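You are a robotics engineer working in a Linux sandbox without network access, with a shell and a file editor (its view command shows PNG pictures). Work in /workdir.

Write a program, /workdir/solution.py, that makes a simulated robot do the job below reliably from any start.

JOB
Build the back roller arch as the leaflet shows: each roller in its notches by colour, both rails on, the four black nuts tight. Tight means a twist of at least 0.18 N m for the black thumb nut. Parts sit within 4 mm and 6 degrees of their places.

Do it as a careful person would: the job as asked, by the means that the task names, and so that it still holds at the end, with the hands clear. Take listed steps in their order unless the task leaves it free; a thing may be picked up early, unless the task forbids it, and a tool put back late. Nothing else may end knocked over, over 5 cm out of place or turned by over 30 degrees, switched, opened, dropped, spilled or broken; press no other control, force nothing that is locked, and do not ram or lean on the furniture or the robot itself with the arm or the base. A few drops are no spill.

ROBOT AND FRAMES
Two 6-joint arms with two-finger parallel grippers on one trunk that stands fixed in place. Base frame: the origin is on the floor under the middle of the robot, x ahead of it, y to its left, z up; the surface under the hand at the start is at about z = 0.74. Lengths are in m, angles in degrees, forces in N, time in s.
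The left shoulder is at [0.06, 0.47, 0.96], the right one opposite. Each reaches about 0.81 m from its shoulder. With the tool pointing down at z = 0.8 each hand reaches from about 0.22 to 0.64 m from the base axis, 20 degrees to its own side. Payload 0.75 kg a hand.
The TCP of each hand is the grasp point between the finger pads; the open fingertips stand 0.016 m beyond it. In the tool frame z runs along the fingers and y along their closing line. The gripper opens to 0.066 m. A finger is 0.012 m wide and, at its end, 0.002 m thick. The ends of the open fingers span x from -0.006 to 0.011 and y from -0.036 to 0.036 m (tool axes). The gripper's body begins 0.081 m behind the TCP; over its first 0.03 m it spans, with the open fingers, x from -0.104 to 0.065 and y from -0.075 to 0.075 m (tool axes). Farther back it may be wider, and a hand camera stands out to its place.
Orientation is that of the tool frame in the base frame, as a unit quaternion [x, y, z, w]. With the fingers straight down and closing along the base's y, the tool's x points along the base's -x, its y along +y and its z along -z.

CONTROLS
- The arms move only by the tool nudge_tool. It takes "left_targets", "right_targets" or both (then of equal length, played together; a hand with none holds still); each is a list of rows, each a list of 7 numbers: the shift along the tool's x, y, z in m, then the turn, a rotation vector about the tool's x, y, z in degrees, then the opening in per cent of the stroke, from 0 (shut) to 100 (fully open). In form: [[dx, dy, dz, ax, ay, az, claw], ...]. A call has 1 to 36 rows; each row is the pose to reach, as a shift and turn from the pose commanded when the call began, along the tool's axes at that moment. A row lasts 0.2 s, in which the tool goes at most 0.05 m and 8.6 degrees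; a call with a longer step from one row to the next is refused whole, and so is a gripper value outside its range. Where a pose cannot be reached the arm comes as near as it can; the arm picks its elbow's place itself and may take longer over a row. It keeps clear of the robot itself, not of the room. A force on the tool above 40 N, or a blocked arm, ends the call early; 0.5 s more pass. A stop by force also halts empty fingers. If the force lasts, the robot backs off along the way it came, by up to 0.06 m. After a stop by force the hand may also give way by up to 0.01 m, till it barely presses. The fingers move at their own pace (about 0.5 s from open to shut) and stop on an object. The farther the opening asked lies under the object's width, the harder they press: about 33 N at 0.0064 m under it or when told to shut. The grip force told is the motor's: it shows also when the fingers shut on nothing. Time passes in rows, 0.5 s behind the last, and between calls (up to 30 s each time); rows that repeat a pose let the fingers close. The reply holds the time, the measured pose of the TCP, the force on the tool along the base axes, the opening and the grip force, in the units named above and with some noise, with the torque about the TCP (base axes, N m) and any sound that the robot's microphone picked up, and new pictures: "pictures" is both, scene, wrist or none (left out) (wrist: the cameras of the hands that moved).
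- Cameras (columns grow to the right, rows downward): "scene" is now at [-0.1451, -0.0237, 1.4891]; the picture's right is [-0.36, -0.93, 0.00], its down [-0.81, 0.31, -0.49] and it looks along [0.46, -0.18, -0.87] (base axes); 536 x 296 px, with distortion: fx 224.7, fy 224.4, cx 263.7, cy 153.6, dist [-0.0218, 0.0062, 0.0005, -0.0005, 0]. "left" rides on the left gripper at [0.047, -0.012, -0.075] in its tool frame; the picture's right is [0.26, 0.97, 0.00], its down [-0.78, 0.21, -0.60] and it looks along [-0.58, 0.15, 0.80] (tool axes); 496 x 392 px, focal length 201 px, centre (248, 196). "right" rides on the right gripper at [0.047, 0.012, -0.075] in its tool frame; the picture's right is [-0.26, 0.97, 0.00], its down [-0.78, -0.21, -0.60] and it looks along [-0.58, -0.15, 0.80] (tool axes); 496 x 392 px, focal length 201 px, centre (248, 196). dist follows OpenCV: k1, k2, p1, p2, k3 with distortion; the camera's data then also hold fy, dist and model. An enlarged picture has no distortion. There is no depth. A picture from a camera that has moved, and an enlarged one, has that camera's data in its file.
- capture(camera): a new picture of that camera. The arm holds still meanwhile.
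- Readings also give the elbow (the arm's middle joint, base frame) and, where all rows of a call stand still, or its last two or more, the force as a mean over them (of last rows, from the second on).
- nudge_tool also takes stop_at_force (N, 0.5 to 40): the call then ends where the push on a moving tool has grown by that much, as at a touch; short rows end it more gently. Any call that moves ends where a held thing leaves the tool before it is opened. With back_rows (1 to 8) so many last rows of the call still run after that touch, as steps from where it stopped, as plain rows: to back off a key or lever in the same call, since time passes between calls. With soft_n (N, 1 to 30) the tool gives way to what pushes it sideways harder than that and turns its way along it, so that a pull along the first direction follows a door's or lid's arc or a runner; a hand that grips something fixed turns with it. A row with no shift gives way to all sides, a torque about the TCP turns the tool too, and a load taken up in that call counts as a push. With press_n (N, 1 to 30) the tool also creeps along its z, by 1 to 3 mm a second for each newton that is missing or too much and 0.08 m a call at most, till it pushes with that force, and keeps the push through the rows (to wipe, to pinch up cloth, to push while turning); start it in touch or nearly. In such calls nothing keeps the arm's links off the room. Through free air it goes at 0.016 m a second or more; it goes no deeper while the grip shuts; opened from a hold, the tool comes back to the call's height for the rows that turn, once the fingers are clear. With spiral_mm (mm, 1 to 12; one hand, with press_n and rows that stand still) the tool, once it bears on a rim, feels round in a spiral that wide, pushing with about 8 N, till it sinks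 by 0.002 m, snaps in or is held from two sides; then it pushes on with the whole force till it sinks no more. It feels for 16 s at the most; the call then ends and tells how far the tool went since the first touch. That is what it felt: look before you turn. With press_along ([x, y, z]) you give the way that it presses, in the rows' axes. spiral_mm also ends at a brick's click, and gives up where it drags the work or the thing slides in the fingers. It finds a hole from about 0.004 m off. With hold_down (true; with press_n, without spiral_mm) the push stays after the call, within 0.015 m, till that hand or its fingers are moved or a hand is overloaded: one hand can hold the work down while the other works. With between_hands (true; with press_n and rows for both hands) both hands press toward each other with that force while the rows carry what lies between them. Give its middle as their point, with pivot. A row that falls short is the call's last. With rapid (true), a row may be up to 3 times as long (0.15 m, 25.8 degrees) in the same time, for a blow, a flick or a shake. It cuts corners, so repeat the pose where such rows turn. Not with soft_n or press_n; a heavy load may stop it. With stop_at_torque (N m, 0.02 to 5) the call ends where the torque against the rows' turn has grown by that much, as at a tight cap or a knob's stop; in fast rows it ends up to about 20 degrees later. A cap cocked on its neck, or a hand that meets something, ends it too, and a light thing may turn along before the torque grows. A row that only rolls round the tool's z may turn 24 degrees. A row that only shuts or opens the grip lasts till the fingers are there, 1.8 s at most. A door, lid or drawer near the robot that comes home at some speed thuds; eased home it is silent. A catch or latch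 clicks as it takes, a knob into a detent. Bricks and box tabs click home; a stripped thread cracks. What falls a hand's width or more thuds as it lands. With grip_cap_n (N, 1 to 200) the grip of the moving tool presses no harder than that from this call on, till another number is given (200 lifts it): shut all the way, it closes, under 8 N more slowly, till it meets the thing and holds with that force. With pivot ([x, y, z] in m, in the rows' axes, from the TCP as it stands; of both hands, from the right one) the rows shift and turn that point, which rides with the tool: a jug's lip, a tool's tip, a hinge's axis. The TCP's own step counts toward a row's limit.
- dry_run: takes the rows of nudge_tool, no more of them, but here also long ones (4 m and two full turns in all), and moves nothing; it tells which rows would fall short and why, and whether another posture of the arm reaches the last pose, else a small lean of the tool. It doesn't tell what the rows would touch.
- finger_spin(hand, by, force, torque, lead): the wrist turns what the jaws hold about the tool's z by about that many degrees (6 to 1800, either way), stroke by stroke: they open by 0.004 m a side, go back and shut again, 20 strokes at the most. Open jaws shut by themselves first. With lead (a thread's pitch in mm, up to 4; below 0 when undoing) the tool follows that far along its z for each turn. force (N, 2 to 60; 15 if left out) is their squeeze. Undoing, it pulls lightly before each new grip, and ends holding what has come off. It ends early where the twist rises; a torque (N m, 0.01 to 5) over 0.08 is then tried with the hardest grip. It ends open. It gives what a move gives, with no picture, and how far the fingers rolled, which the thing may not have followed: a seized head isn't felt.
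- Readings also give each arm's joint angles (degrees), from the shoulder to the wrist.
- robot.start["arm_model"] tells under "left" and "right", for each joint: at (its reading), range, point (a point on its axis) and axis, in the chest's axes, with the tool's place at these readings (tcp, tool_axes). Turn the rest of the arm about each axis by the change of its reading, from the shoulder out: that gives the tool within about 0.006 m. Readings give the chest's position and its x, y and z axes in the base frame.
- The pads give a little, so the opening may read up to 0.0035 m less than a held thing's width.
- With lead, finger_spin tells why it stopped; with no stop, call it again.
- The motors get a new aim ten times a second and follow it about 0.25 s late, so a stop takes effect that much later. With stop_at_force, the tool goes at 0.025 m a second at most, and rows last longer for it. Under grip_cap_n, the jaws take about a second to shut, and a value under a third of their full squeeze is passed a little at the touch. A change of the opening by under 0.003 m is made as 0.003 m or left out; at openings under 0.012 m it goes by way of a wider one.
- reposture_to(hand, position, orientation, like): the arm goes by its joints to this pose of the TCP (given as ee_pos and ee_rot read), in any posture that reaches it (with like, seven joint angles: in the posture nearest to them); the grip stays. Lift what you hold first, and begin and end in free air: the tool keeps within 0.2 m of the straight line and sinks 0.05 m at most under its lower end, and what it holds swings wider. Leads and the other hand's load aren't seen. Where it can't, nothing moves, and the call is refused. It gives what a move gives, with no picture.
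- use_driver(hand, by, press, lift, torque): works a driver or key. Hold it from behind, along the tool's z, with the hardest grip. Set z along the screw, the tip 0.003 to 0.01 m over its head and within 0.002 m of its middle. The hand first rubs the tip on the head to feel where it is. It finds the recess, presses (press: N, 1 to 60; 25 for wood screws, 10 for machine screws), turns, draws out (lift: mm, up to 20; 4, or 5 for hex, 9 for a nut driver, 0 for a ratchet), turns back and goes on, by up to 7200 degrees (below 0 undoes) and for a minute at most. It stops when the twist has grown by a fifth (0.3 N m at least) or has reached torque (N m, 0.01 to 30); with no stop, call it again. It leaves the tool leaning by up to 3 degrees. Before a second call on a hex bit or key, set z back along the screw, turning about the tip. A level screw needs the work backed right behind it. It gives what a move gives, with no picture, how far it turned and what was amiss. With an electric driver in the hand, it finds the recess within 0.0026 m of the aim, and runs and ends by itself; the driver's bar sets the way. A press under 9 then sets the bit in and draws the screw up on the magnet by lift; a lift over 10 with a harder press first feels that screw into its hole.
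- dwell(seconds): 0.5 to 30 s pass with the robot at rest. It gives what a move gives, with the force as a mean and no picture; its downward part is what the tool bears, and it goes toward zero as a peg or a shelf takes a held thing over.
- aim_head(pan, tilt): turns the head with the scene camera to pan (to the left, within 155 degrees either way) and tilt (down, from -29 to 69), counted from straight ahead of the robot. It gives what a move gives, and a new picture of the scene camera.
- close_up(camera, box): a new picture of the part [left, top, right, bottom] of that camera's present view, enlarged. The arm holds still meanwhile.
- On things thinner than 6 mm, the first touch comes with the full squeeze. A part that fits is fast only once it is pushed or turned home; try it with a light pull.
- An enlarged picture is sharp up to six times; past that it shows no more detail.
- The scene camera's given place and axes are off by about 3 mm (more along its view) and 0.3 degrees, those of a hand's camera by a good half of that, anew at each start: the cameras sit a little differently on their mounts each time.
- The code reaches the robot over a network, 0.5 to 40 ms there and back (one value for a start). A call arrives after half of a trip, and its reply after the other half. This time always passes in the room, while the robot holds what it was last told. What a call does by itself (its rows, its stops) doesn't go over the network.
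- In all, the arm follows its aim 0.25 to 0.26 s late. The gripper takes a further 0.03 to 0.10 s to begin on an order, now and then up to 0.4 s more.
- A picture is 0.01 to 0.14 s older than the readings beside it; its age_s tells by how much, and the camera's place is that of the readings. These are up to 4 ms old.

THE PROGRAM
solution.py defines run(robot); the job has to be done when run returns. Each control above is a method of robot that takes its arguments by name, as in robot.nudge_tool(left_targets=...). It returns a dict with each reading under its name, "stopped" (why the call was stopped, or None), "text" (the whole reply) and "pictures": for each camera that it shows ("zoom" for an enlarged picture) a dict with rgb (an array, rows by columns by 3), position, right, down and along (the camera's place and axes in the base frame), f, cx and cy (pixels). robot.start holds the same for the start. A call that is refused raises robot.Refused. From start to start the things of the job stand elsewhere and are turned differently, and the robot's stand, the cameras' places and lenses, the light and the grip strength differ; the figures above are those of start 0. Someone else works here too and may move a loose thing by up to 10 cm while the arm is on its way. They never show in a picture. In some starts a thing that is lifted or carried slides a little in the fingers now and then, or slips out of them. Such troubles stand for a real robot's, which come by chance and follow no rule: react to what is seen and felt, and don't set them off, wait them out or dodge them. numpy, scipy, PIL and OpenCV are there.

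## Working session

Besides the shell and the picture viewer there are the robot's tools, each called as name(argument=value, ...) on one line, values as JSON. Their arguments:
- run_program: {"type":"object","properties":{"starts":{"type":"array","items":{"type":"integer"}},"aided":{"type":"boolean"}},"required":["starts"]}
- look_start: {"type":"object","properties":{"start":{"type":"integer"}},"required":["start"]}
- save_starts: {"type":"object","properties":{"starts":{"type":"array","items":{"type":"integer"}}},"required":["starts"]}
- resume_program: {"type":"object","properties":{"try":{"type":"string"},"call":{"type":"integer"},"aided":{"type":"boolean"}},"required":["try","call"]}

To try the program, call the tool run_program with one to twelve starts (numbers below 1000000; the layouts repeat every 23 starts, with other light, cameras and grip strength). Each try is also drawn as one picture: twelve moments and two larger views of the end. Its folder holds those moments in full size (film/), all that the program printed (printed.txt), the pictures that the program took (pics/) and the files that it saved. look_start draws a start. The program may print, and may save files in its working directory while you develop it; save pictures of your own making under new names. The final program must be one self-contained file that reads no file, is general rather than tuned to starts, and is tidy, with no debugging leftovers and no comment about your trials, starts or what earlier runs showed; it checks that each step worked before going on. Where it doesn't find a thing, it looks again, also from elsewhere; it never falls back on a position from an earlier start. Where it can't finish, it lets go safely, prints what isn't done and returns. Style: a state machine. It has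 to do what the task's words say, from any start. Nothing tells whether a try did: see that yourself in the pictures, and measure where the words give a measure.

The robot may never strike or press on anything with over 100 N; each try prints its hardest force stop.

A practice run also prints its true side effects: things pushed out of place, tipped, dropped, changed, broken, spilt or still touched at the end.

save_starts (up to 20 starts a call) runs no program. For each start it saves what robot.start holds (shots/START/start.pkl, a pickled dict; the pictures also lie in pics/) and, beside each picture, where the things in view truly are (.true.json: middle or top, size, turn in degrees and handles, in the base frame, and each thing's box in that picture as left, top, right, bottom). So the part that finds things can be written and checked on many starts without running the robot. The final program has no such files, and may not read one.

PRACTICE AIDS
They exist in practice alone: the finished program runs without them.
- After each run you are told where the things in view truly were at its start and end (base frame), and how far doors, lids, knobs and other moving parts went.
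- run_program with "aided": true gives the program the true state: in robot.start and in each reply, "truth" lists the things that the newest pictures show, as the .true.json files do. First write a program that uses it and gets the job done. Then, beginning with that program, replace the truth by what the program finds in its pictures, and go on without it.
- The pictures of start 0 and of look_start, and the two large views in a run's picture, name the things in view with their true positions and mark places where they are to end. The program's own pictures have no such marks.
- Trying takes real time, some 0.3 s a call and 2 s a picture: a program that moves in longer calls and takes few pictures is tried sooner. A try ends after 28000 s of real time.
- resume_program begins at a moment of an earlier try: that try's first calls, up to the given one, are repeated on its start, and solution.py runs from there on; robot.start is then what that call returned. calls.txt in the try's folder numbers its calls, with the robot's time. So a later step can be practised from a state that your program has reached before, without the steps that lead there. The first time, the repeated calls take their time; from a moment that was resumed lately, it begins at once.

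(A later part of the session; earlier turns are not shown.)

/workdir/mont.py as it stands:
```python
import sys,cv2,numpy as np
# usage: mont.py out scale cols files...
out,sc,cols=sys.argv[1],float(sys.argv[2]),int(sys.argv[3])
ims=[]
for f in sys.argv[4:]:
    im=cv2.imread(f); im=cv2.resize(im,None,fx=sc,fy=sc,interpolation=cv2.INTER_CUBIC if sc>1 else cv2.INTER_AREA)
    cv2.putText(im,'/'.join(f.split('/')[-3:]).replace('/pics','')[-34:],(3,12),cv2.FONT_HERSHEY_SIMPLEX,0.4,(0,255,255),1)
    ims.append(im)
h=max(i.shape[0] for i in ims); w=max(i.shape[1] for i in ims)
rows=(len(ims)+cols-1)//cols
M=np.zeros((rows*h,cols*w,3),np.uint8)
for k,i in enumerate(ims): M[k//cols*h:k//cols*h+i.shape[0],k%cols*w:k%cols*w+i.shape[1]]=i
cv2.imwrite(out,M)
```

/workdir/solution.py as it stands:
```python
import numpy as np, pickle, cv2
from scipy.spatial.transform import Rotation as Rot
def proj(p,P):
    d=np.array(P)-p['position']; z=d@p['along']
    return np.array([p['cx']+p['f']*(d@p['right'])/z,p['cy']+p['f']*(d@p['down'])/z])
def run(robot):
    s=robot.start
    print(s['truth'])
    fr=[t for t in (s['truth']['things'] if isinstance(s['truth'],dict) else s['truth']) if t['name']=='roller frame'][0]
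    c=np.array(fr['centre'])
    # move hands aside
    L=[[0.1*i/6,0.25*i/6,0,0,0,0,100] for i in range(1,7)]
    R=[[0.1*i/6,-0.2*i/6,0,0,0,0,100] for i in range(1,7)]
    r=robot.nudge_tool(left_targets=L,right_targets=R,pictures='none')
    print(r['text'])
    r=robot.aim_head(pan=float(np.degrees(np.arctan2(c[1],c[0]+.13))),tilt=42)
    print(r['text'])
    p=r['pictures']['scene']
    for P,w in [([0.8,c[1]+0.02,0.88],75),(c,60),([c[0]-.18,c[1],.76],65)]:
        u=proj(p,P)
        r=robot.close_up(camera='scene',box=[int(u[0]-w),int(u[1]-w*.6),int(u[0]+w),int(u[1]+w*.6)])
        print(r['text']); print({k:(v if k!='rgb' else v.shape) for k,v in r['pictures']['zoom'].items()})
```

View /workdir/v/a.png

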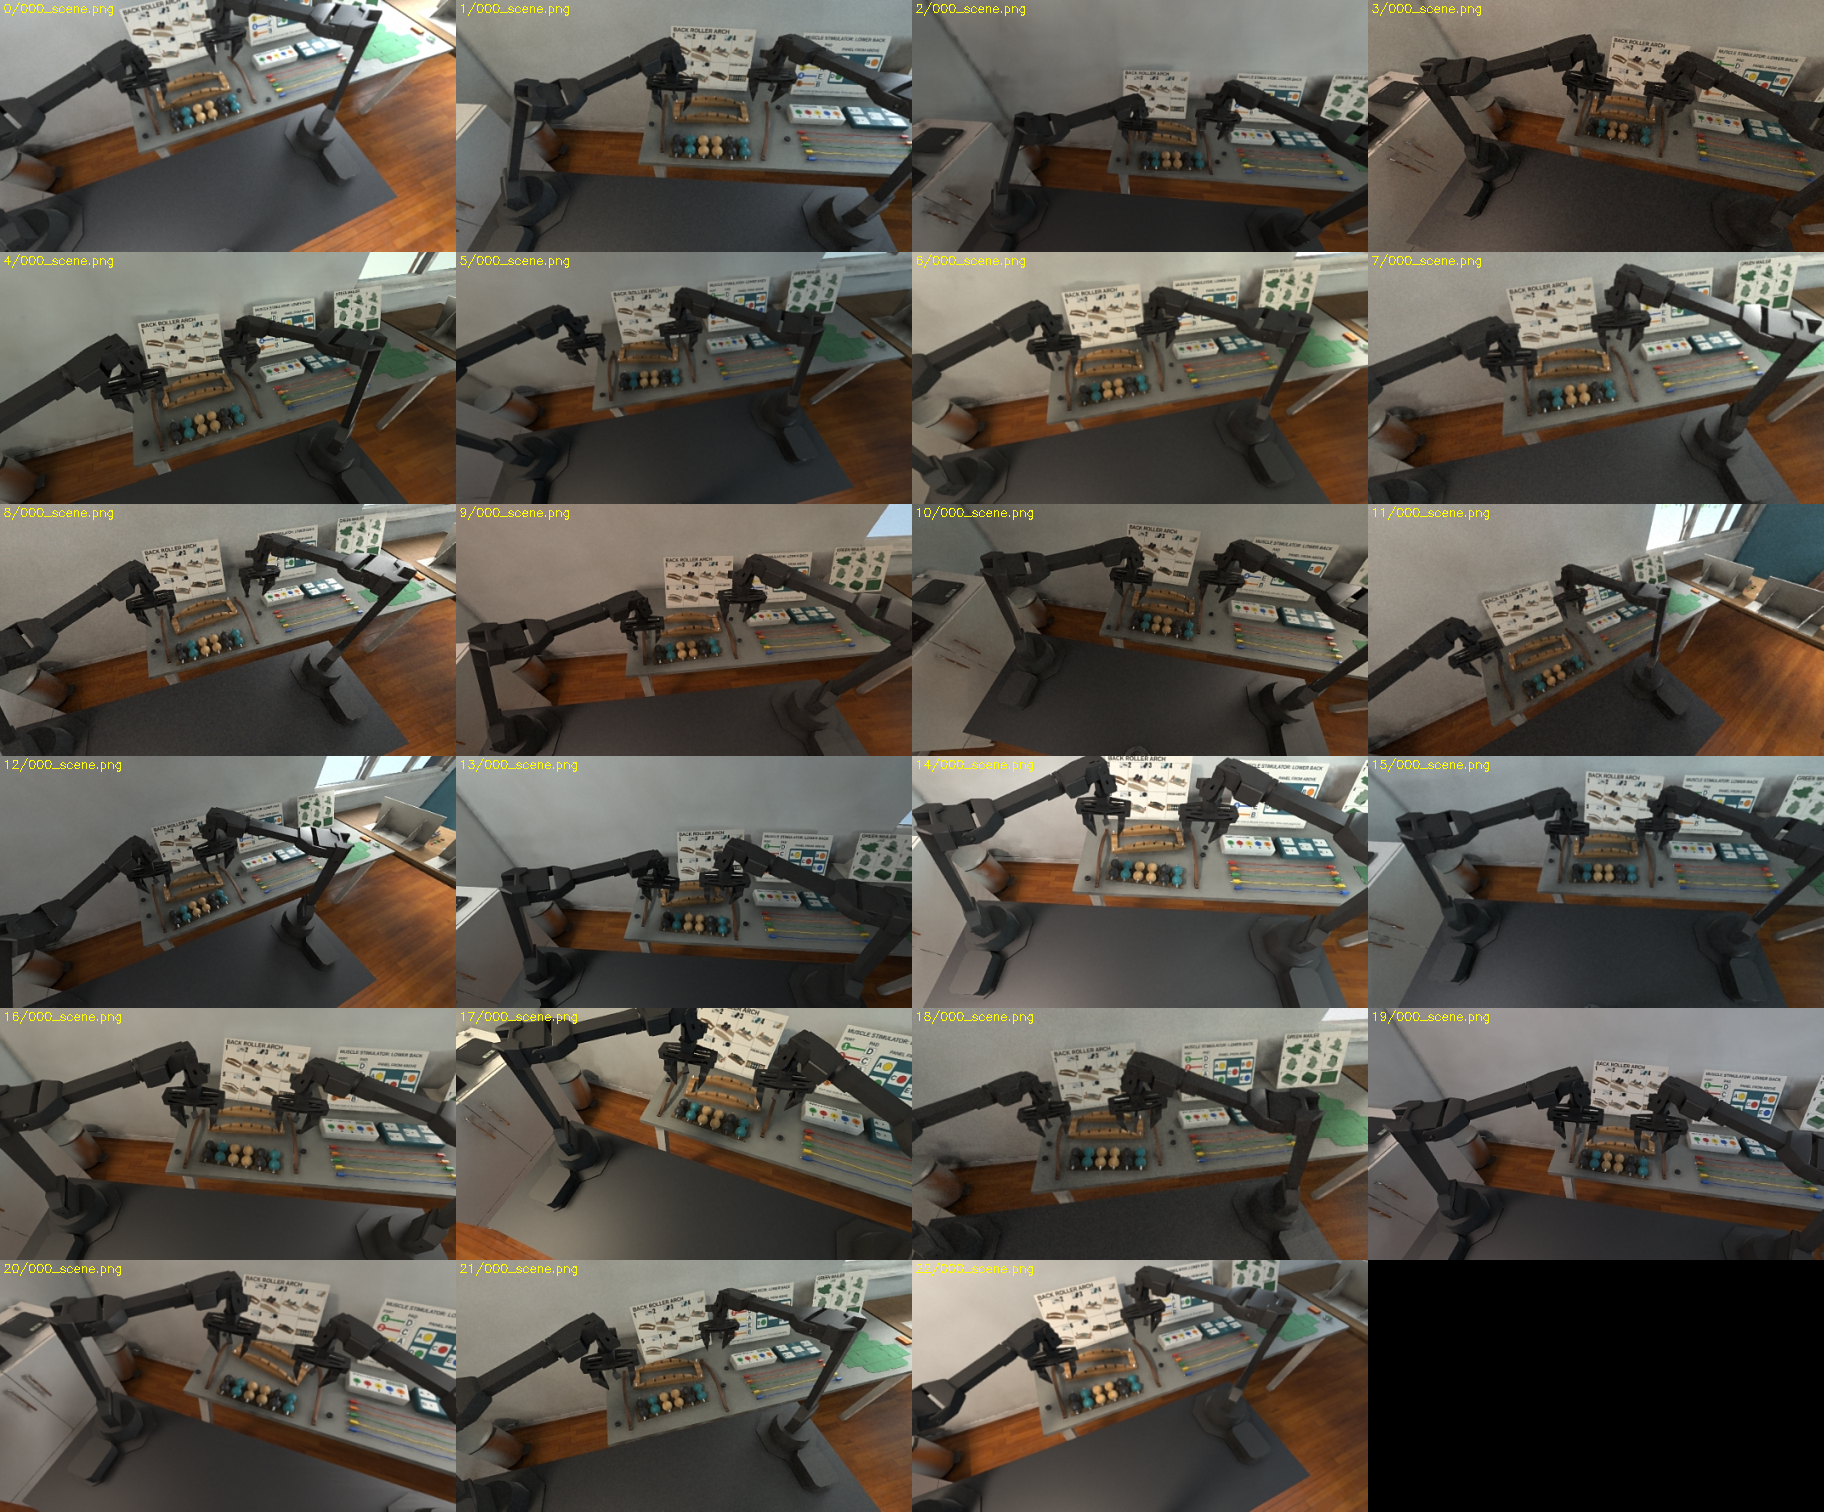

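```bash
cd /workdir; cat > dev/base0.py <<'E'
import numpy as np, cv2, pickle
from scipy.spatial.transform import Rotation as Rot
np.set_printoptions(precision=4,suppress=True,linewidth=200)
SIGN={'left':1.0,'right':-1.0}
def rot(v): return Rot.from_rotvec(v).as_matrix()
def rotvec(R): return Rot.from_matrix(R).as_rotvec()
def Rz(a): return rot([0,0,a])
def Ry(a): return rot([0,a,0])
def Rx(a): return rot([a,0,0])
DOWN=np.diag([-1.,1,-1])
def shoulder(side): return np.array([0.06,0.47*SIGN[side],0.96])
def fk(side,q):
    s=-SIGN[side]
    R=Rz(s*q[0])@Ry(q[1]); p=shoulder(side)+R@[0.05955,0,0.3]
    R=R@Ry(q[2]); p=p+R@[0,0,0.3]
    R=R@Rz(s*q[3])@Ry(q[4])@Rz(s*q[5])
    return p+R@[0,0,0.1998],R
def wrist_reach(side,p,R): return np.linalg.norm(p-R[:,2]*0.1998-shoulder(side))
def tool(side,p,yaw=0.,reach=0.585,tilt=None):
    R0=Rz(np.radians(yaw))@DOWN
    d=np.array(p)-shoulder(side); ax=np.cross([0,0,-1.],[d[0],d[1],0]); ax/=np.linalg.norm(ax)
    for t in (range(0,80) if tilt is None else [tilt]):
        R=rot(ax*np.radians(t))@R0
        if wrist_reach(side,p,R)<reach: break
    return R
class Log:
    def __init__(s,robot):
        s.robot=robot; s.start=robot.start; s.Refused=robot.Refused; s.log=[('start',{},s.strip(robot.start))]; s.n=0
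    def strip(s,r):
        r=dict(r); r['pictures']={c:{k:v for k,v in p.items() if k!='rgb'} for c,p in (r.get('pictures') or {}).items()}; return r
    def __getattr__(s,name):
        def f(**kw):
            r=getattr(s.robot,name)(**kw); s.n+=1
            s.log.append((name,kw,s.strip(r))); return r
        return f
    def save(s): pickle.dump(s.log,open('log.pkl','wb'))
class Bot:
    def __init__(s,robot):
        s.robot=robot; s.r=robot.start; s.claw={'left':100,'right':100}
    def call(s,name,**kw):
        r=getattr(s.robot,name)(**kw)
        if 'left_ee_pos' in r: s.r=r
        return r
    def pose(s,side): return np.array(s.r[side+'_ee_pos']),Rot.from_quat(s.r[side+'_ee_rot']).as_matrix()
    def step(s,side,dp,dr=np.zeros(3),claw=None,v=0.03,w=6,hold=0,**kw):
        p,R=s.pose(side)
        if claw is not None: s.claw[side]=claw
        a=R.T@dp; b=np.degrees(R.T@dr)
        n=int(max(1,np.ceil(np.linalg.norm(a)/v),np.ceil(np.linalg.norm(b)/w)))
        rows=[[*map(float,a*i/n),*map(float,b*i/n),s.claw[side]] for i in range(1,n+1)]
        rows+=[rows[-1]]*hold
        kw.setdefault('pictures','none')
        return s.call('nudge_tool',**{side+'_targets':rows},**kw)
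    def goto(s,side,pt,Rt,n=1,**kw):
        for i in range(n):
            p,R=s.pose(side)
            r=s.step(side,np.array(pt)-p,rotvec(Rt@R.T),**kw)
            if r['stopped']: print('STOP',r['stopped'])
        p,R=s.pose(side)
        return np.array(pt)-p,np.degrees(rotvec(Rt@R.T))
    def park(s,side):
        s.goto(side,[0.25,0.40*SIGN[side],1.03],DOWN)
def proj(p,P):
    d=np.array(P)-p['position']; z=d@p['along']
    return np.stack([p['cx']+p['f']*(d@p['right'])/z,p['cy']+p['f']*(d@p['down'])/z],-1)
def run(robot):
    robot=Log(robot)
    try: main(Bot(robot))
    finally: robot.save()
def truth(b,name): return [t for t in b.robot.start['truth'] if t['name']==name]
E
cat > dev/e1.py <<'E'
def main(b):
    fr=truth(b,'roller frame')[0]; c=np.array(fr['centre'])
    b.park('left'); b.park('right')
    r=b.call('aim_head',pan=float(np.degrees(np.arctan2(c[1],c[0]+.13))),tilt=45)
    p=r['pictures']['scene']
    for P,w in [(c,70),(c+[0,.1,0],44),(c+[0,-.1,0],44)]:
        u=proj(p,P)
        b.call('close_up',camera='scene',box=[int(u[0]-w),int(u[1]-w*.55),int(u[0]+w),int(u[1]+w*.55)])
    for side in ['right','left']:
        s=SIGN[side]
        for dp,yaw,tilt in [([-.08,.1,.15],0,None),([-.05,.15,.08],0,None),([0,.1,.12],-45,None),([0,.17,.07],-90,None),([0,.1,.12],-90,None),([0,0,.15],-90,None),([-.05,0,.08],0,None),([-.06,.1,.07],-20,45),([-.06,.16,.04],-30,45),([-.02,.12,.12],30,None),([-.1,.2,.2],-30,None)]:
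            pt=c+np.array(dp)*[1,s,1]; R=tool(side,pt,yaw*s,tilt=tilt)
            e=b.goto(side,pt,R,hold=3); r=b.call('capture',camera=side)
            print(side,b.robot.n,pt,e,b.r[side+'_joint angles'],b.r[side+'_contact_force'])
        b.park(side)
E
cat dev/base0.py dev/e1.py > solution.py
```

```text
(no output)
```

run_program(starts=[0], aided=true)

```text
start 0: the program ran to its end; ended at 67 s after 52 calls; force stops 0; side effects: none; picture: runs/005_start0/film.png
truly, at the start (base frame, m): roller frame middle [0.52, -0.115, 0.771], turned -90.0 degrees; beige roller middle [0.367, -0.099, 0.768], turned -91.0 degrees; teal roller middle [0.364, -0.267, 0.768], turned -91.0 degrees; black roller middle [0.369, 0.013, 0.768], turned -91.0 degrees; black roller middle [0.365, -0.211, 0.768], turned -91.0 degrees; teal roller middle [0.368, -0.043, 0.768], turned -91.0 degrees; beige roller middle [0.366, -0.155, 0.768], turned -91.0 degrees; curved keeper rail middle [0.519, 0.103, 0.765], turned 0.0 degrees; curved keeper rail middle [0.52, -0.376, 0.765], turned 0.0 degrees; black thumb nut middle [0.35, 0.156, 0.747], turned 55.0 degrees; black thumb nut middle [0.471, 0.152, 0.747], turned -51.0 degrees; black thumb nut middle [0.334, -0.442, 0.747], turned -178.0 degrees; black thumb nut middle [0.44, -0.33, 0.747], turned 2.0 degrees; ribbed roller rest middle [0.366, -0.127, 0.745], turned -91.0 degrees; green plug middle [0.405, -0.518, 0.747], turned -90.0 degrees; yellow plug middle [0.37, -0.518, 0.747], turned -90.0 degrees
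truly, at the end (base frame, m): roller frame middle [0.519, -0.113, 0.771], turned -90.0 degrees; beige roller middle [0.367, -0.099, 0.768], turned -91.0 degrees; teal roller middle [0.364, -0.267, 0.768], turned -91.0 degrees; black roller middle [0.369, 0.013, 0.768], turned -91.0 degrees; black roller middle [0.365, -0.211, 0.768], turned -91.0 degrees; teal roller middle [0.368, -0.043, 0.768], turned -91.0 degrees; beige roller middle [0.366, -0.155, 0.768], turned -91.0 degrees; curved keeper rail middle [0.519, 0.103, 0.765], turned 0.0 degrees; curved keeper rail middle [0.52, -0.376, 0.765], turned 0.0 degrees; black thumb nut middle [0.35, 0.156, 0.747], turned 55.0 degrees; black thumb nut middle [0.471, 0.152, 0.747], turned -51.0 degrees; black thumb nut middle [0.334, -0.442, 0.747], turned -178.0 degrees; black thumb nut middle [0.44, -0.33, 0.747], turned 2.0 degrees; blue plug middle [0.335, -0.518, 0.747], turned -90.0 degrees; yellow plug middle [0.37, -0.518, 0.747], turned -90.0 degrees; green plug middle [0.405, -0.518, 0.747], turned -90.0 degrees
)) [40.7, 45.9, 0.0, 61.1, -0.2, 73.9, 40.9] [5.4, 4.4, 0.1]
right 22 [ 0.46  -0.215  0.841] (array([ 0.0002, -0.013 , -0.0042]), array([ 1.6062, -5.0651,  1.8537])) [34.5, 19.2, 0.0, 119.4, -43.3, 2.2, 59.5] [3.8, 2.3, -1.5]
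right 24 [ 0.46  -0.275  0.811] (array([-0.0005, -0.0716, -0.0342]), array([ -8.1709, -10.1823,   7.3252])) [34.3, 19.2, 0.0, 119.6, -49.7, 1.9, 65.4] [2.4, 1.5, -2.8]
right 26 [ 0.5   -0.235  0.891] (array([ 0.0394, -0.0314,  0.0457]), array([ -5.6163,  40.8644, -46.3287])) [34.2, 19.2, 0.0, 119.6, -50.7, 2.0, 66.0] [2.9, 1.8, -2.6]
right 28 [ 0.42  -0.315  0.971] (array([-0.0399, -0.11  ,  0.1259]), array([-24.5066,  31.7406,  11.1585])) [34.2, 19.0, 0.0, 119.8, -52.6, 1.9, 67.8] [3.7, 2.5, -3.0]
left 31 [ 0.44  -0.015  0.921] (array([ 0.0019, -0.0012,  0.001 ]), array([-0.6195, -0.2405, -0.2585])) [52.1, 47.3, 0.0, 44.0, -0.3, 73.3, 52.2] [-5.1, 6.5, -0.6]
left 33 [0.47  0.035 0.851] (array([-0.0025, -0.0014, -0.0001]), array([-0.0155,  0.1291,  0.1092])) [46.4, 54.7, 0.0, 42.0, 0.0, 77.2, 46.3] [-3.7, 5.0, -0.4]
left 35 [ 0.52  -0.015  0.891] (array([ 0.0038, -0.0013,  0.0167]), array([-1.2066, -0.9851,  0.4116])) [46.7, 54.2, 0.0, 42.2, 0.0, 57.2, 1.2] [3.9, -3.8, -0.9]
left 37 [0.52  0.055 0.841] (array([-0.0022,  0.0063, -0.0165]), array([ 1.569 ,  0.9919, -0.192 ])) [42.2, 54.8, 0.0, 41.4, 0.4, 69.9, -47.6] [-4.1, 4.1, 0.4]
left 39 [ 0.52  -0.015  0.891] (array([ 0.0014, -0.0033,  0.0181]), array([-1.4914, -1.3138,  0.3158])) [46.4, 54.7, 0.0, 41.4, 0.2, 57.9, -44.0] [0.0, -0.1, -1.5]
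left 41 [ 0.52  -0.115  0.921] (array([ 0.0012, -0.0004, -0.0168]), array([ 0.8319,  1.1242, -0.2882])) [52.0, 54.2, 0.0, 43.8, -1.5, 24.8, -36.9] [-0.6, 0.4, 0.9]
left 43 [ 0.47  -0.115  0.851] (array([-0.0044, -0.0001, -0.0006]), array([ 0.1754,  0.1978, -0.1452])) [54.7, 60.3, 0.0, 40.3, 0.1, 38.1, 54.8] [-1.1, 1.3, 1.2]
left 45 [ 0.46  -0.015  0.841] (array([0.001 , 0.0001, 0.0157]), array([-0.9197, -1.103 ,  0.0687])) [50.5, 42.1, 0.0, 83.1, 1.1, 11.2, 29.5] [4.2, -5.3, -3.0]
left 47 [0.46  0.045 0.811] (array([-0.0003, -0.0015, -0.0009]), array([0.1412, 0.3123, 0.0965])) [46.6, 37.0, 0.0, 97.8, -1.0, 0.1, 17.5] [3.2, -3.5, -3.5]
left 49 [0.5   0.005 0.891] (array([ 0.0021,  0.0014, -0.0152]), array([0.7003, 1.071 , 0.0097])) [46.9, 50.0, 0.0, 42.8, -0.4, 66.1, 76.9] [-6.2, 6.3, -1.1]
left 51 [0.42  0.085 0.971] (array([-0.0038,  0.0002,  0.0119]), array([-0.3775, -0.9662, -0.3438])) [46.4, 38.4, 0.0, 51.5, 0.5, 91.0, 16.7] [5.8, -6.5, 0.2]
```

```bash
cd /workdir; ls runs; ls runs/*/ | tail
```

```text
002_start1
004_start0
004_start1
005_start0
solution.py

runs/005_start0/:
calls.txt
film
film.png
log.pkl
pics
printed.txt
solution.py
```

```bash
cd /workdir; cat runs/005_start0/printed.txt | head -12; python3 - <<'E'
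import pickle
L=pickle.load(open('/workdir/runs/005_start0/log.pkl','rb'))
for i in [21,23,25,27,29]: print(i,L[i][2]['text'][:700].replace('\n',' | '),'\n')
E
python3 mont.py v/a.png 0.92 4 runs/005_start0/pics/0[0-2]*_right.png
```

```text
right 8 [ 0.44  -0.215  0.921] (array([0.0041, 0.0054, 0.0012]), array([ 0.2292, -0.3438, -0.1146])) [33.6, 22.2, 0.0, 86.5, 0.0, 71.8, 33.5] [-3.3, -3.2, -0.5]
right 10 [ 0.47  -0.265  0.851] (array([-0.0043, -0.0053, -0.0046]), array([-0.1146,  0.2292,  0.1146])) [26.9, 29.0, 0.0, 88.4, 0.0, 62.4, 26.9] [-0.5, -0.1, 1.7]
right 12 [ 0.52  -0.215  0.891] (array([0.0025, 0.0039, 0.0044]), array([ 0.0877, -0.2117,  0.3332])) [28.8, 38.0, 0.0, 66.1, 0.0, 76.2, -15.9] [-4.9, -2.7, -0.1]
right 14 [ 0.52  -0.285  0.841] (array([ 0.0022, -0.0026,  0.0128]), array([ 0.3242, -1.1345, -0.3242])) [22.2, 37.6, 0.0, 78.8, 0.1, 64.7, -68.1] [5.7, 2.0, -2.1]
right 16 [ 0.52  -0.215  0.891] (array([-0.0007,  0.002 , -0.0045]), array([ 0.    ,  0.3239, -0.081 ])) [28.9, 37.9, 0.0, 64.6, -0.2, 77.1, -61.3] [-3.0, -1.8, -1.2]
right 18 [ 0.52  -0.115  0.921] (array([-0.0012, -0.0018, -0.0088]), array([-0.219 ,  0.6053, -0.152 ])) [37.8, 47.1, 0.0, 41.5, -0.2, 84.9, -52.3] [0.9, 1.2, 1.2]
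right 20 [ 0.47  -0.115  0.851] (array([-0.0003,  0.003 ,  0.0123]), array([ 0.6875, -0.5729,  0.2292])) [40.7, 45.9, 0.0, 61.1, -0.2, 73.9, 40.9] [5.4, 4.4, 0.1]
right 22 [ 0.46  -0.215  0.841] (array([ 0.0002, -0.013 , -0.0042]), array([ 1.6062, -5.0651,  1.8537])) [34.5, 19.2, 0.0, 119.4, -43.3, 2.2, 59.5] [3.8, 2.3, -1.5]
right 24 [ 0.46  -0.275  0.811] (array([-0.0005, -0.0716, -0.0342]), array([ -8.1709, -10.1823,   7.3252])) [34.3, 19.2, 0.0, 119.6, -49.7, 1.9, 65.4] [2.4, 1.5, -2.8]
right 26 [ 0.5   -0.235  0.891] (array([ 0.0394, -0.0314,  0.0457]), array([ -5.6163,  40.8644, -46.3287])) [34.2, 19.2, 0.0, 119.6, -50.7, 2.0, 66.0] [2.9, 1.8, -2.6]
right 28 [ 0.42  -0.315  0.971] (array([-0.0399, -0.11  ,  0.1259]), array([-24.5066,  31.7406,  11.1585])) [34.2, 19.0, 0.0, 119.8, -52.6, 1.9, 67.8] [3.7, 2.5, -3.0]
left 31 [ 0.44  -0.015  0.921] (array([ 0.0019, -0.0012,  0.001 ]), array([-0.6195, -0.2405, -0.2585])) [52.1, 47.3, 0.0, 44.0, -0.3, 73.3, 52.2] [-5.1, 6.5, -0.6]
21 t: 27.5 | left_ee_pos: [0.2495, 0.3992, 1.0283] | left_ee_rot: [-0.001, 1.0, -0.007, 0.0] | left_contact_force: [1.6, -1.6, 0.1] | left_torque: [0.07, 0.06, -0.03] | left_finger_gap: 0.066 | left_finger_force: 0.2 | left_joint angles: [19.8, -29.9, 0.0, 124.1, 0.7, 85.6, 19.8] | left_elbow: [-0.0318, 0.5031, 1.2498] | right_ee_pos: [0.4598, -0.202, 0.8452] | right_ee_rot: [-0.144, 0.929, 0.135, 0.313] | right_contact_force: [3.8, 2.3, -1.5] | right_torque: [-0.08, 0.01, -0.04] | right_finger_gap: 0.066 | right_finger_force: 0.1 | right_joint angles: [34.5, 19.2, 0.0, 119.4, -43.3, 2.2, 59.5] | right_elbow: [0.1881, -0.3818, 1.2242] | right hand out of reach, approached as far as the arm can: row 9 (row 9: the arm can't take  

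23 t: 28.3 | left_ee_pos: [0.2494, 0.3992, 1.0283] | left_ee_rot: [-0.001, 1.0, -0.007, 0.0] | left_contact_force: [1.4, -1.6, 0.5] | left_torque: [0.01, 0.03, 0.01] | left_finger_gap: 0.066 | left_finger_force: 0.0 | left_joint angles: [19.8, -29.9, 0.0, 124.1, 0.7, 85.6, 19.8] | left_elbow: [-0.0318, 0.5031, 1.2498] | right_ee_pos: [0.4605, -0.2034, 0.8452] | right_ee_rot: [-0.147, 0.928, 0.133, 0.315] | right_contact_force: [2.4, 1.5, -2.8] | right_torque: [0.12, -0.03, 0.04] | right_finger_gap: 0.066 | right_finger_force: 0.1 | right_joint angles: [34.3, 19.2, 0.0, 119.6, -49.7, 1.9, 65.4] | right_elbow: [0.1882, -0.3829, 1.2241] | right hand out of reach, approached as far as the arm can: row 1 (row 1: the arm can't take t 

25 t: 29.0 | left_ee_pos: [0.2494, 0.3992, 1.0283] | left_ee_rot: [-0.001, 1.0, -0.007, 0.0] | left_contact_force: [1.0, -0.9, 0.5] | left_torque: [0.06, 0.06, 0.02] | left_finger_gap: 0.066 | left_finger_force: 0.1 | left_joint angles: [19.8, -29.9, 0.0, 124.1, 0.7, 85.6, 19.8] | left_elbow: [-0.0318, 0.5031, 1.2498] | right_ee_pos: [0.4606, -0.2036, 0.8453] | right_ee_rot: [-0.15, 0.928, 0.133, 0.316] | right_contact_force: [2.9, 1.8, -2.6] | right_torque: [0.08, 0.04, 0.01] | right_finger_gap: 0.066 | right_finger_force: 0.2 | right_joint angles: [34.2, 19.2, 0.0, 119.6, -50.7, 2.0, 66.0] | right_elbow: [0.1882, -0.3829, 1.2241] | right hand out of reach, approached as far as the arm can: row 1 (row 1: the arm can't take tha 

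27 t: 29.7 | left_ee_pos: [0.2494, 0.3992, 1.0283] | left_ee_rot: [-0.001, 1.0, -0.007, 0.0] | left_contact_force: [1.3, -0.6, 0.1] | left_torque: [0.05, 0.01, -0.01] | left_finger_gap: 0.066 | left_finger_force: 0.1 | left_joint angles: [19.8, -29.9, 0.0, 124.1, 0.7, 85.6, 19.8] | left_elbow: [-0.0318, 0.5031, 1.2498] | right_ee_pos: [0.4599, -0.205, 0.8451] | right_ee_rot: [-0.15, 0.928, 0.132, 0.316] | right_contact_force: [3.7, 2.5, -3.0] | right_torque: [0.08, 0.01, 0.04] | right_finger_gap: 0.066 | right_finger_force: 0.0 | right_joint angles: [34.2, 19.0, 0.0, 119.8, -52.6, 1.9, 67.8] | right_elbow: [0.1869, -0.3829, 1.2239] | right hand out of reach, approached as far as the arm can: row 1 (row 1: the arm can't take tha 

29 t: 33.1 | left_ee_pos: [0.2494, 0.3992, 1.0283] | left_ee_rot: [-0.001, 1.0, -0.007, 0.0] | left_contact_force: [1.2, 0.3, 0.2] | left_torque: [0.09, 0.07, 0.0] | left_finger_gap: 0.066 | left_finger_force: 0.1 | left_joint angles: [19.8, -29.9, 0.0, 124.1, 0.8, 85.6, 19.8] | left_elbow: [-0.0318, 0.5031, 1.2498] | right_ee_pos: [0.2496, -0.3974, 1.0285] | right_ee_rot: [0.003, 1.0, 0.004, 0.003] | right_contact_force: [1.6, 0.3, -1.8] | right_torque: [0.04, -0.06, -0.01] | right_finger_gap: 0.066 | right_finger_force: 0.1 | right_joint angles: [20.6, -29.9, 0.0, 124.0, 0.4, 85.4, 20.8] | right_elbow: [-0.0321, -0.504, 1.25] | right joints allow a turn about the tool's z of: [150.0, -190.0] | chest position: [-0.0001, -0.0001, 
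```

View /workdir/v/a.png

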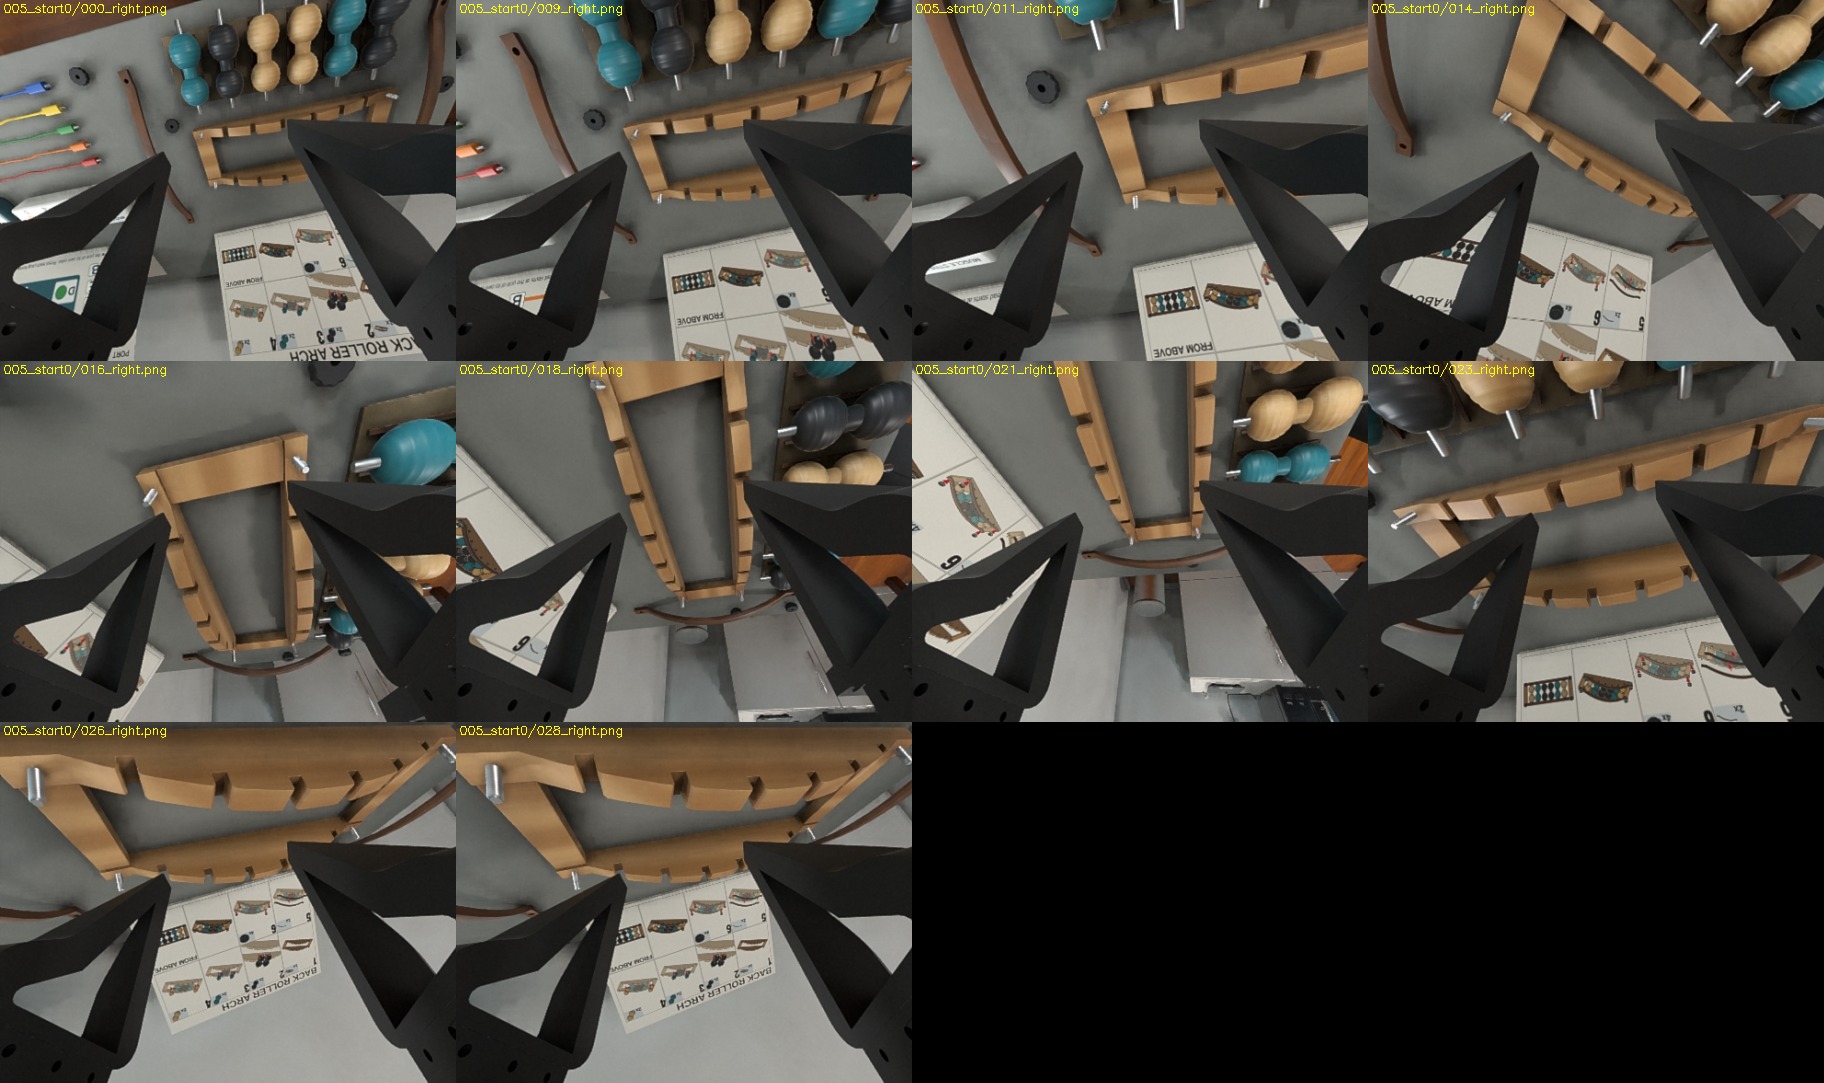

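```bash
cd /workdir; df -h . | tail -1; ls runs/005_start0/pics | grep png | tr '\n' ' '; python3 - <<'E'
import pickle
L=pickle.load(open('/workdir/runs/005_start0/log.pkl','rb'))
t=L[21][2]['text']; print(t[t.find('right hand out'):]); print(L[21][2].keys()); print(L[22][2].keys(), L[22][2]['text']); print(L[4][2].keys())
E
python3 - <<'E'
s=open('/workdir/dev/base0.py').read()
s=s.replace("""{c:{k:v for k,v in p.items() if k!='rgb'} for c,p in (r.get('pictures') or {}).items()}""","""{c:{k:(v if k!='rgb' else cv2.imencode('.png',v)[1]) for k,v in p.items()} for c,p in (r.get('pictures') or {}).items()}""")
open('/workdir/dev/base0.py','w').write(s)
E
cat > dev/e2.py <<'E'
def main(b):
    fr=truth(b,'roller frame')[0]; c=np.array(fr['centre'])
    b.park('left'); b.park('right')
    def shot(side,pt,yaw,tilt=None,zoom=(),R=None):
        if R is None: R=tool(side,pt,yaw,tilt=tilt)
        e=b.goto(side,pt,R,hold=2,n=2); r=b.call('capture',camera=side); p=r['pictures'][side]
        print(side,b.robot.n,pt,e,b.r[side+'_joint angles'])
        for P,w in zoom:
            u=proj(p,P) if len(P)==3 else np.array(P); u=np.clip(u,[w,w*.79],[496-w,392-w*.79])
            b.call('close_up',camera=side,box=[int(u[0]-w),int(u[1]-w*.79),int(u[0]+w),int(u[1]+w*.79)])
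    s='right'
    shot(s,[.44,-.28,.83],0,zoom=[([.464,-.28,.77],70),([.464,-.22,.78],70),([.44,-.33,.75],70)])
    shot(s,[.46,-.3,.82],-90,zoom=[([.464,-.28,.77],70),([.464,-.22,.78],70)])
    shot(s,[.44,-.22,.84],-20,tilt=25,zoom=[([.464,-.28,.77],70),([.464,-.2,.78],70),([.576,-.2,.78],70)])
    shot(s,[.365,-.267,.84],0,zoom=[([.365,-.267,.77],100)])
    shot(s,[.365,-.267,.84],-90,zoom=[([.365,-.267,.77],130)])
    shot(s,[.365,-.30,.82],-90,tilt=20,zoom=[([.365,-.267,.77],130)])
    shot(s,[.365,-.376,.80],0,zoom=[([.355,-.376,.75],60)])
    shot(s,[.36,-.39,.79],-90,zoom=[([.355,-.376,.75],70)])
    shot(s,[.52,-.46,.87],-90)
    shot(s,[.48,-.42,.83],-70)
    shot(s,[.40,-.42,.90],-60)
    shot(s,[.334,-.442,.80],0,zoom=[([.334,-.442,.75],50)])
    shot(s,[.334,-.442,.775],0,zoom=[([.334,-.442,.75],50)])
    shot(s,[.334,-.442,.85],0,zoom=[((180,160),50),((320,140),50)])
    for cl in [50,20,0]:
        b.step(s,np.zeros(3),claw=cl,hold=3); b.call('capture',camera=s); print(b.r['right_finger_gap'])
    b.call('close_up',camera=s,box=[198,130,298,209])
    b.park(s)
    for cl in [100,50,20,0]:
        b.step('left',np.zeros(3),claw=cl,hold=3); b.call('capture',camera='left'); print(b.r['left_finger_gap'])
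E
cat dev/base0.py dev/e2.py > solution.py
cat > dev/lg.py <<'E'
import pickle,cv2,numpy as np,glob
def load(run):
    if not run.startswith('/'): run=sorted(glob.glob(f'/workdir/runs/{run}*'))[0]
    L=pickle.load(open(run+'/log.pkl','rb'))
    for e in L:
        for c,p in e[2].get('pictures',{}).items():
            if 'rgb' in p and p['rgb'].ndim<3: p['rgb']=cv2.imdecode(p['rgb'],cv2.IMREAD_COLOR)
    return L
def pic(L,i): return list(L[i][2]['pictures'].values())[0]
def mont(ims,cols,out='/workdir/v/a.png',sc=1,labels=None):
    o=[]
    for k,im in enumerate(ims):
        im=np.ascontiguousarray(im[...,::-1])
        if sc!=1: im=cv2.resize(im,None,fx=sc,fy=sc,interpolation=cv2.INTER_CUBIC if sc>1 else cv2.INTER_AREA)
        if labels is not None: cv2.putText(im,str(labels[k]),(3,14),cv2.FONT_HERSHEY_SIMPLEX,0.5,(0,255,255),1)
        o.append(im)
    h=max(i.shape[0] for i in o); w=max(i.shape[1] for i in o)
    rows=(len(o)+cols-1)//cols
    M=np.zeros((rows*h,cols*w,3),np.uint8)
    for k,i in enumerate(o): M[k//cols*h:k//cols*h+i.shape[0],k%cols*w:k%cols*w+i.shape[1]]=i
    cv2.imwrite(out,M)
def show(L,idx,cols=4,sc=1,out='/workdir/v/a.png'):
    mont([pic(L,i)['rgb'] for i in idx],cols,out,sc,idx)
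E
```

```text
/dev/vda        252G  1.4G   80G   2% /
000_left.png 000_right.png 000_scene.png 004_scene.png 005_zoom.png 006_zoom.png 007_zoom.png 009_right.png 011_right.png 014_right.png 016_right.png 018_right.png 021_right.png 023_right.png 026_right.png 028_right.png 030_right.png 032_right.png 036_left.png 039_left.png 041_left.png 044_left.png 046_left.png 048_left.png 051_left.png 053_left.png 055_left.png 058_left.png 060_left.png right hand out of reach, approached as far as the arm can: row 9 (row 9: the arm can't take that pose from this posture; short by 0.01 m and 5.0 degrees)
right joints allow a turn about the tool's z of: [120.0, -290.0]
chest position: [-0.0001, -0.0001, 0.96]
chest axes: [[1.0, 0.0, 0.0], [0.0, 1.0, 0.0], [0.0, 0.0, 1.0]]
head pan, tilt: [-10.1, 45.1]
dict_keys(['stopped', 'text', 't', 'left_ee_pos', 'left_ee_rot', 'left_contact_force', 'left_torque', 'left_finger_gap', 'left_finger_force', 'left_joint angles', 'left_elbow', 'right_ee_pos', 'right_ee_rot', 'right_contact_force', 'right_torque', 'right_finger_gap', 'right_finger_force', 'right_joint angles', 'right_elbow', 'right hand out of reach, approached as far as the arm can', "right joints allow a turn about the tool's z of", 'chest position', 'chest axes', 'head pan, tilt', 'truth', 'pictures'])
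dict_keys(['stopped', 'text', 'taken', 'truth', 'pictures']) taken
dict_keys(['stopped', 'text', '3.80 times; it has an f, cx and cy of its own', 'truth', 'pictures'])
```

run_program(starts=[0], aided=true)

```text
start 0: the program ran to its end; ended at 72 s after 77 calls; force stops 0; side effects: none; picture: runs/006_start0/film.png
truly, at the start (base frame, m): roller frame middle [0.52, -0.115, 0.771], turned -90.0 degrees; beige roller middle [0.367, -0.099, 0.768], turned -91.0 degrees; teal roller middle [0.364, -0.267, 0.768], turned -91.0 degrees; black roller middle [0.369, 0.013, 0.768], turned -91.0 degrees; black roller middle [0.365, -0.211, 0.768], turned -91.0 degrees; teal roller middle [0.368, -0.043, 0.768], turned -91.0 degrees; beige roller middle [0.366, -0.155, 0.768], turned -91.0 degrees; curved keeper rail middle [0.519, 0.103, 0.765], turned 0.0 degrees; curved keeper rail middle [0.52, -0.376, 0.765], turned 0.0 degrees; black thumb nut middle [0.35, 0.156, 0.747], turned 55.0 degrees; black thumb nut middle [0.471, 0.152, 0.747], turned -51.0 degrees; black thumb nut middle [0.334, -0.442, 0.747], turned -178.0 degrees; black thumb nut middle [0.44, -0.33, 0.747], turned 2.0 degrees; ribbed roller rest middle [0.366, -0.127, 0.745], turned -91.0 degrees; green plug middle [0.405, -0.518, 0.747], turned -90.0 degrees; yellow plug middle [0.37, -0.518, 0.747], turned -90.0 degrees
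truly, at the end (base frame, m): roller frame middle [0.52, -0.115, 0.771], turned -90.0 degrees; beige roller middle [0.367, -0.099, 0.768], turned -91.0 degrees; teal roller middle [0.364, -0.267, 0.768], turned -91.0 degrees; black roller middle [0.369, 0.013, 0.768], turned -91.0 degrees; black roller middle [0.365, -0.211, 0.768], turned -91.0 degrees; teal roller middle [0.368, -0.043, 0.768], turned -91.0 degrees; beige roller middle [0.366, -0.155, 0.768], turned -91.0 degrees; curved keeper rail middle [0.519, 0.103, 0.765], turned 0.0 degrees; curved keeper rail middle [0.52, -0.376, 0.765], turned 0.0 degrees; black thumb nut middle [0.35, 0.156, 0.747], turned 55.0 degrees; black thumb nut middle [0.471, 0.152, 0.747], turned -51.0 degrees; black thumb nut middle [0.334, -0.442, 0.747], turned -178.0 degrees; black thumb nut middle [0.44, -0.33, 0.747], turned 2.0 degrees; blue plug middle [0.335, -0.518, 0.747], turned -90.0 degrees; yellow plug middle [0.37, -0.518, 0.747], turned -90.0 degrees; green plug middle [0.405, -0.518, 0.747], turned -90.0 degrees
right 5 [0.44, -0.28, 0.83] (array([-0.0004, -0.0016, -0.0016]), array([-0.1146,  0.    , -0.2292])) [26.7, 25.2, 0.0, 100.4, 0.2, 54.4, 26.3]
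right 11 [0.46, -0.3, 0.82] (array([-0.0018, -0.0017,  0.0004]), array([-0.081,  0.081, -0.081])) [23.1, 28.2, 0.0, 97.9, 0.0, 53.8, 113.0]
right 16 [0.44, -0.22, 0.84] (array([ 0.0015, -0.0005,  0.0008]), array([-0.0222, -0.1136, -0.3216])) [33.4, 18.4, 0.0, 114.9, 0.7, 21.8, 52.4]
right 22 [0.365, -0.267, 0.84] (array([ 0.    ,  0.0001, -0.0028]), array([ 0.    ,  0.573 , -0.1146])) [33.8, 14.8, 0.0, 115.0, -0.4, 49.7, 33.9]
right 26 [0.365, -0.267, 0.84] (array([ 0.0003, -0.0012, -0.0006]), array([ 0.    , -0.1621, -0.3242])) [33.8, 15.4, 0.0, 114.7, 0.1, 49.9, 123.4]
right 30 [0.365, -0.3, 0.82] (array([0.0011, 0.0014, 0.0016]), array([ 0.0895, -0.3836,  0.2278])) [28.9, 8.4, 0.0, 135.2, 0.8, 16.8, 118.3]
right 34 [0.365, -0.376, 0.8] (array([-0.0001, -0.0001, -0.0007]), array([-0.1146,  0.1146, -0.3438])) [17.1, 14.5, 0.0, 127.1, 0.1, 38.4, 16.7]
right 38 [0.36, -0.39, 0.79] (array([0.001 , 0.0014, 0.0029]), array([ 0.3239, -0.3239,  0.8908])) [14.8, 15.7, 0.0, 129.4, -0.2, 35.3, 105.9]
right 42 [0.52, -0.46, 0.87] (array([ 0.0004, -0.001 , -0.0003]), array([-0.081 , -0.081 , -0.1621])) [1.3, 27.1, 0.0, 88.6, 0.2, 64.5, 91.1]
right 45 [0.48, -0.42, 0.83] (array([-0.0009, -0.0001,  0.0004]), array([ 0.    ,  0.    , -0.1098])) [6.8, 25.2, 0.0, 100.9, 0.1, 53.9, 76.6]
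right 48 [0.4, -0.42, 0.9] (array([ 0.0012, -0.0001, -0.001 ]), array([0.0154, 0.2558, 0.0015])) [8.5, 4.7, 0.0, 116.1, 0.0, 59.0, 68.5]
right 51 [0.334, -0.442, 0.8] (array([ 0.0006,  0.0006, -0.0002]), array([-0.1146,  0.1146, -0.1146])) [5.6, 8.8, 0.0, 136.8, 0.2, 34.4, 5.4]
right 55 [0.334, -0.442, 0.775] (array([0.0023, 0.0014, 0.0013]), array([ 0.    , -0.4584, -0.1146])) [5.6, 14.0, 0.0, 137.3, 0.0, 29.1, 5.5]
right 59 [0.334, -0.442, 0.85] (array([ 0.    , -0.0008, -0.0008]), array([ 0.    ,  0.2292, -0.4584])) [6.0, 0.1, 0.0, 134.2, 0.0, 45.6, 5.5]
0.033
0.0129
0.0
0.066
0.033
0.0129
0.0
```

```bash
cd /workdir/dev; python3 -c "
from lg import *
L=load('006')
z=[i for i,e in enumerate(L) if e[0]=='close_up']; print(z)
show(L,z,4,0.92)
z=[i for i,e in enumerate(L) if e[0]=='capture']; print(z)
show(L,z,5,0.7,'/workdir/v/b.png')
"
```

```text
[6, 7, 8, 12, 13, 17, 18, 19, 23, 27, 31, 35, 39, 52, 56, 60, 61, 68]
[5, 11, 16, 22, 26, 30, 34, 38, 42, 45, 48, 51, 55, 59, 63, 65, 67, 71, 73, 75, 77]
```

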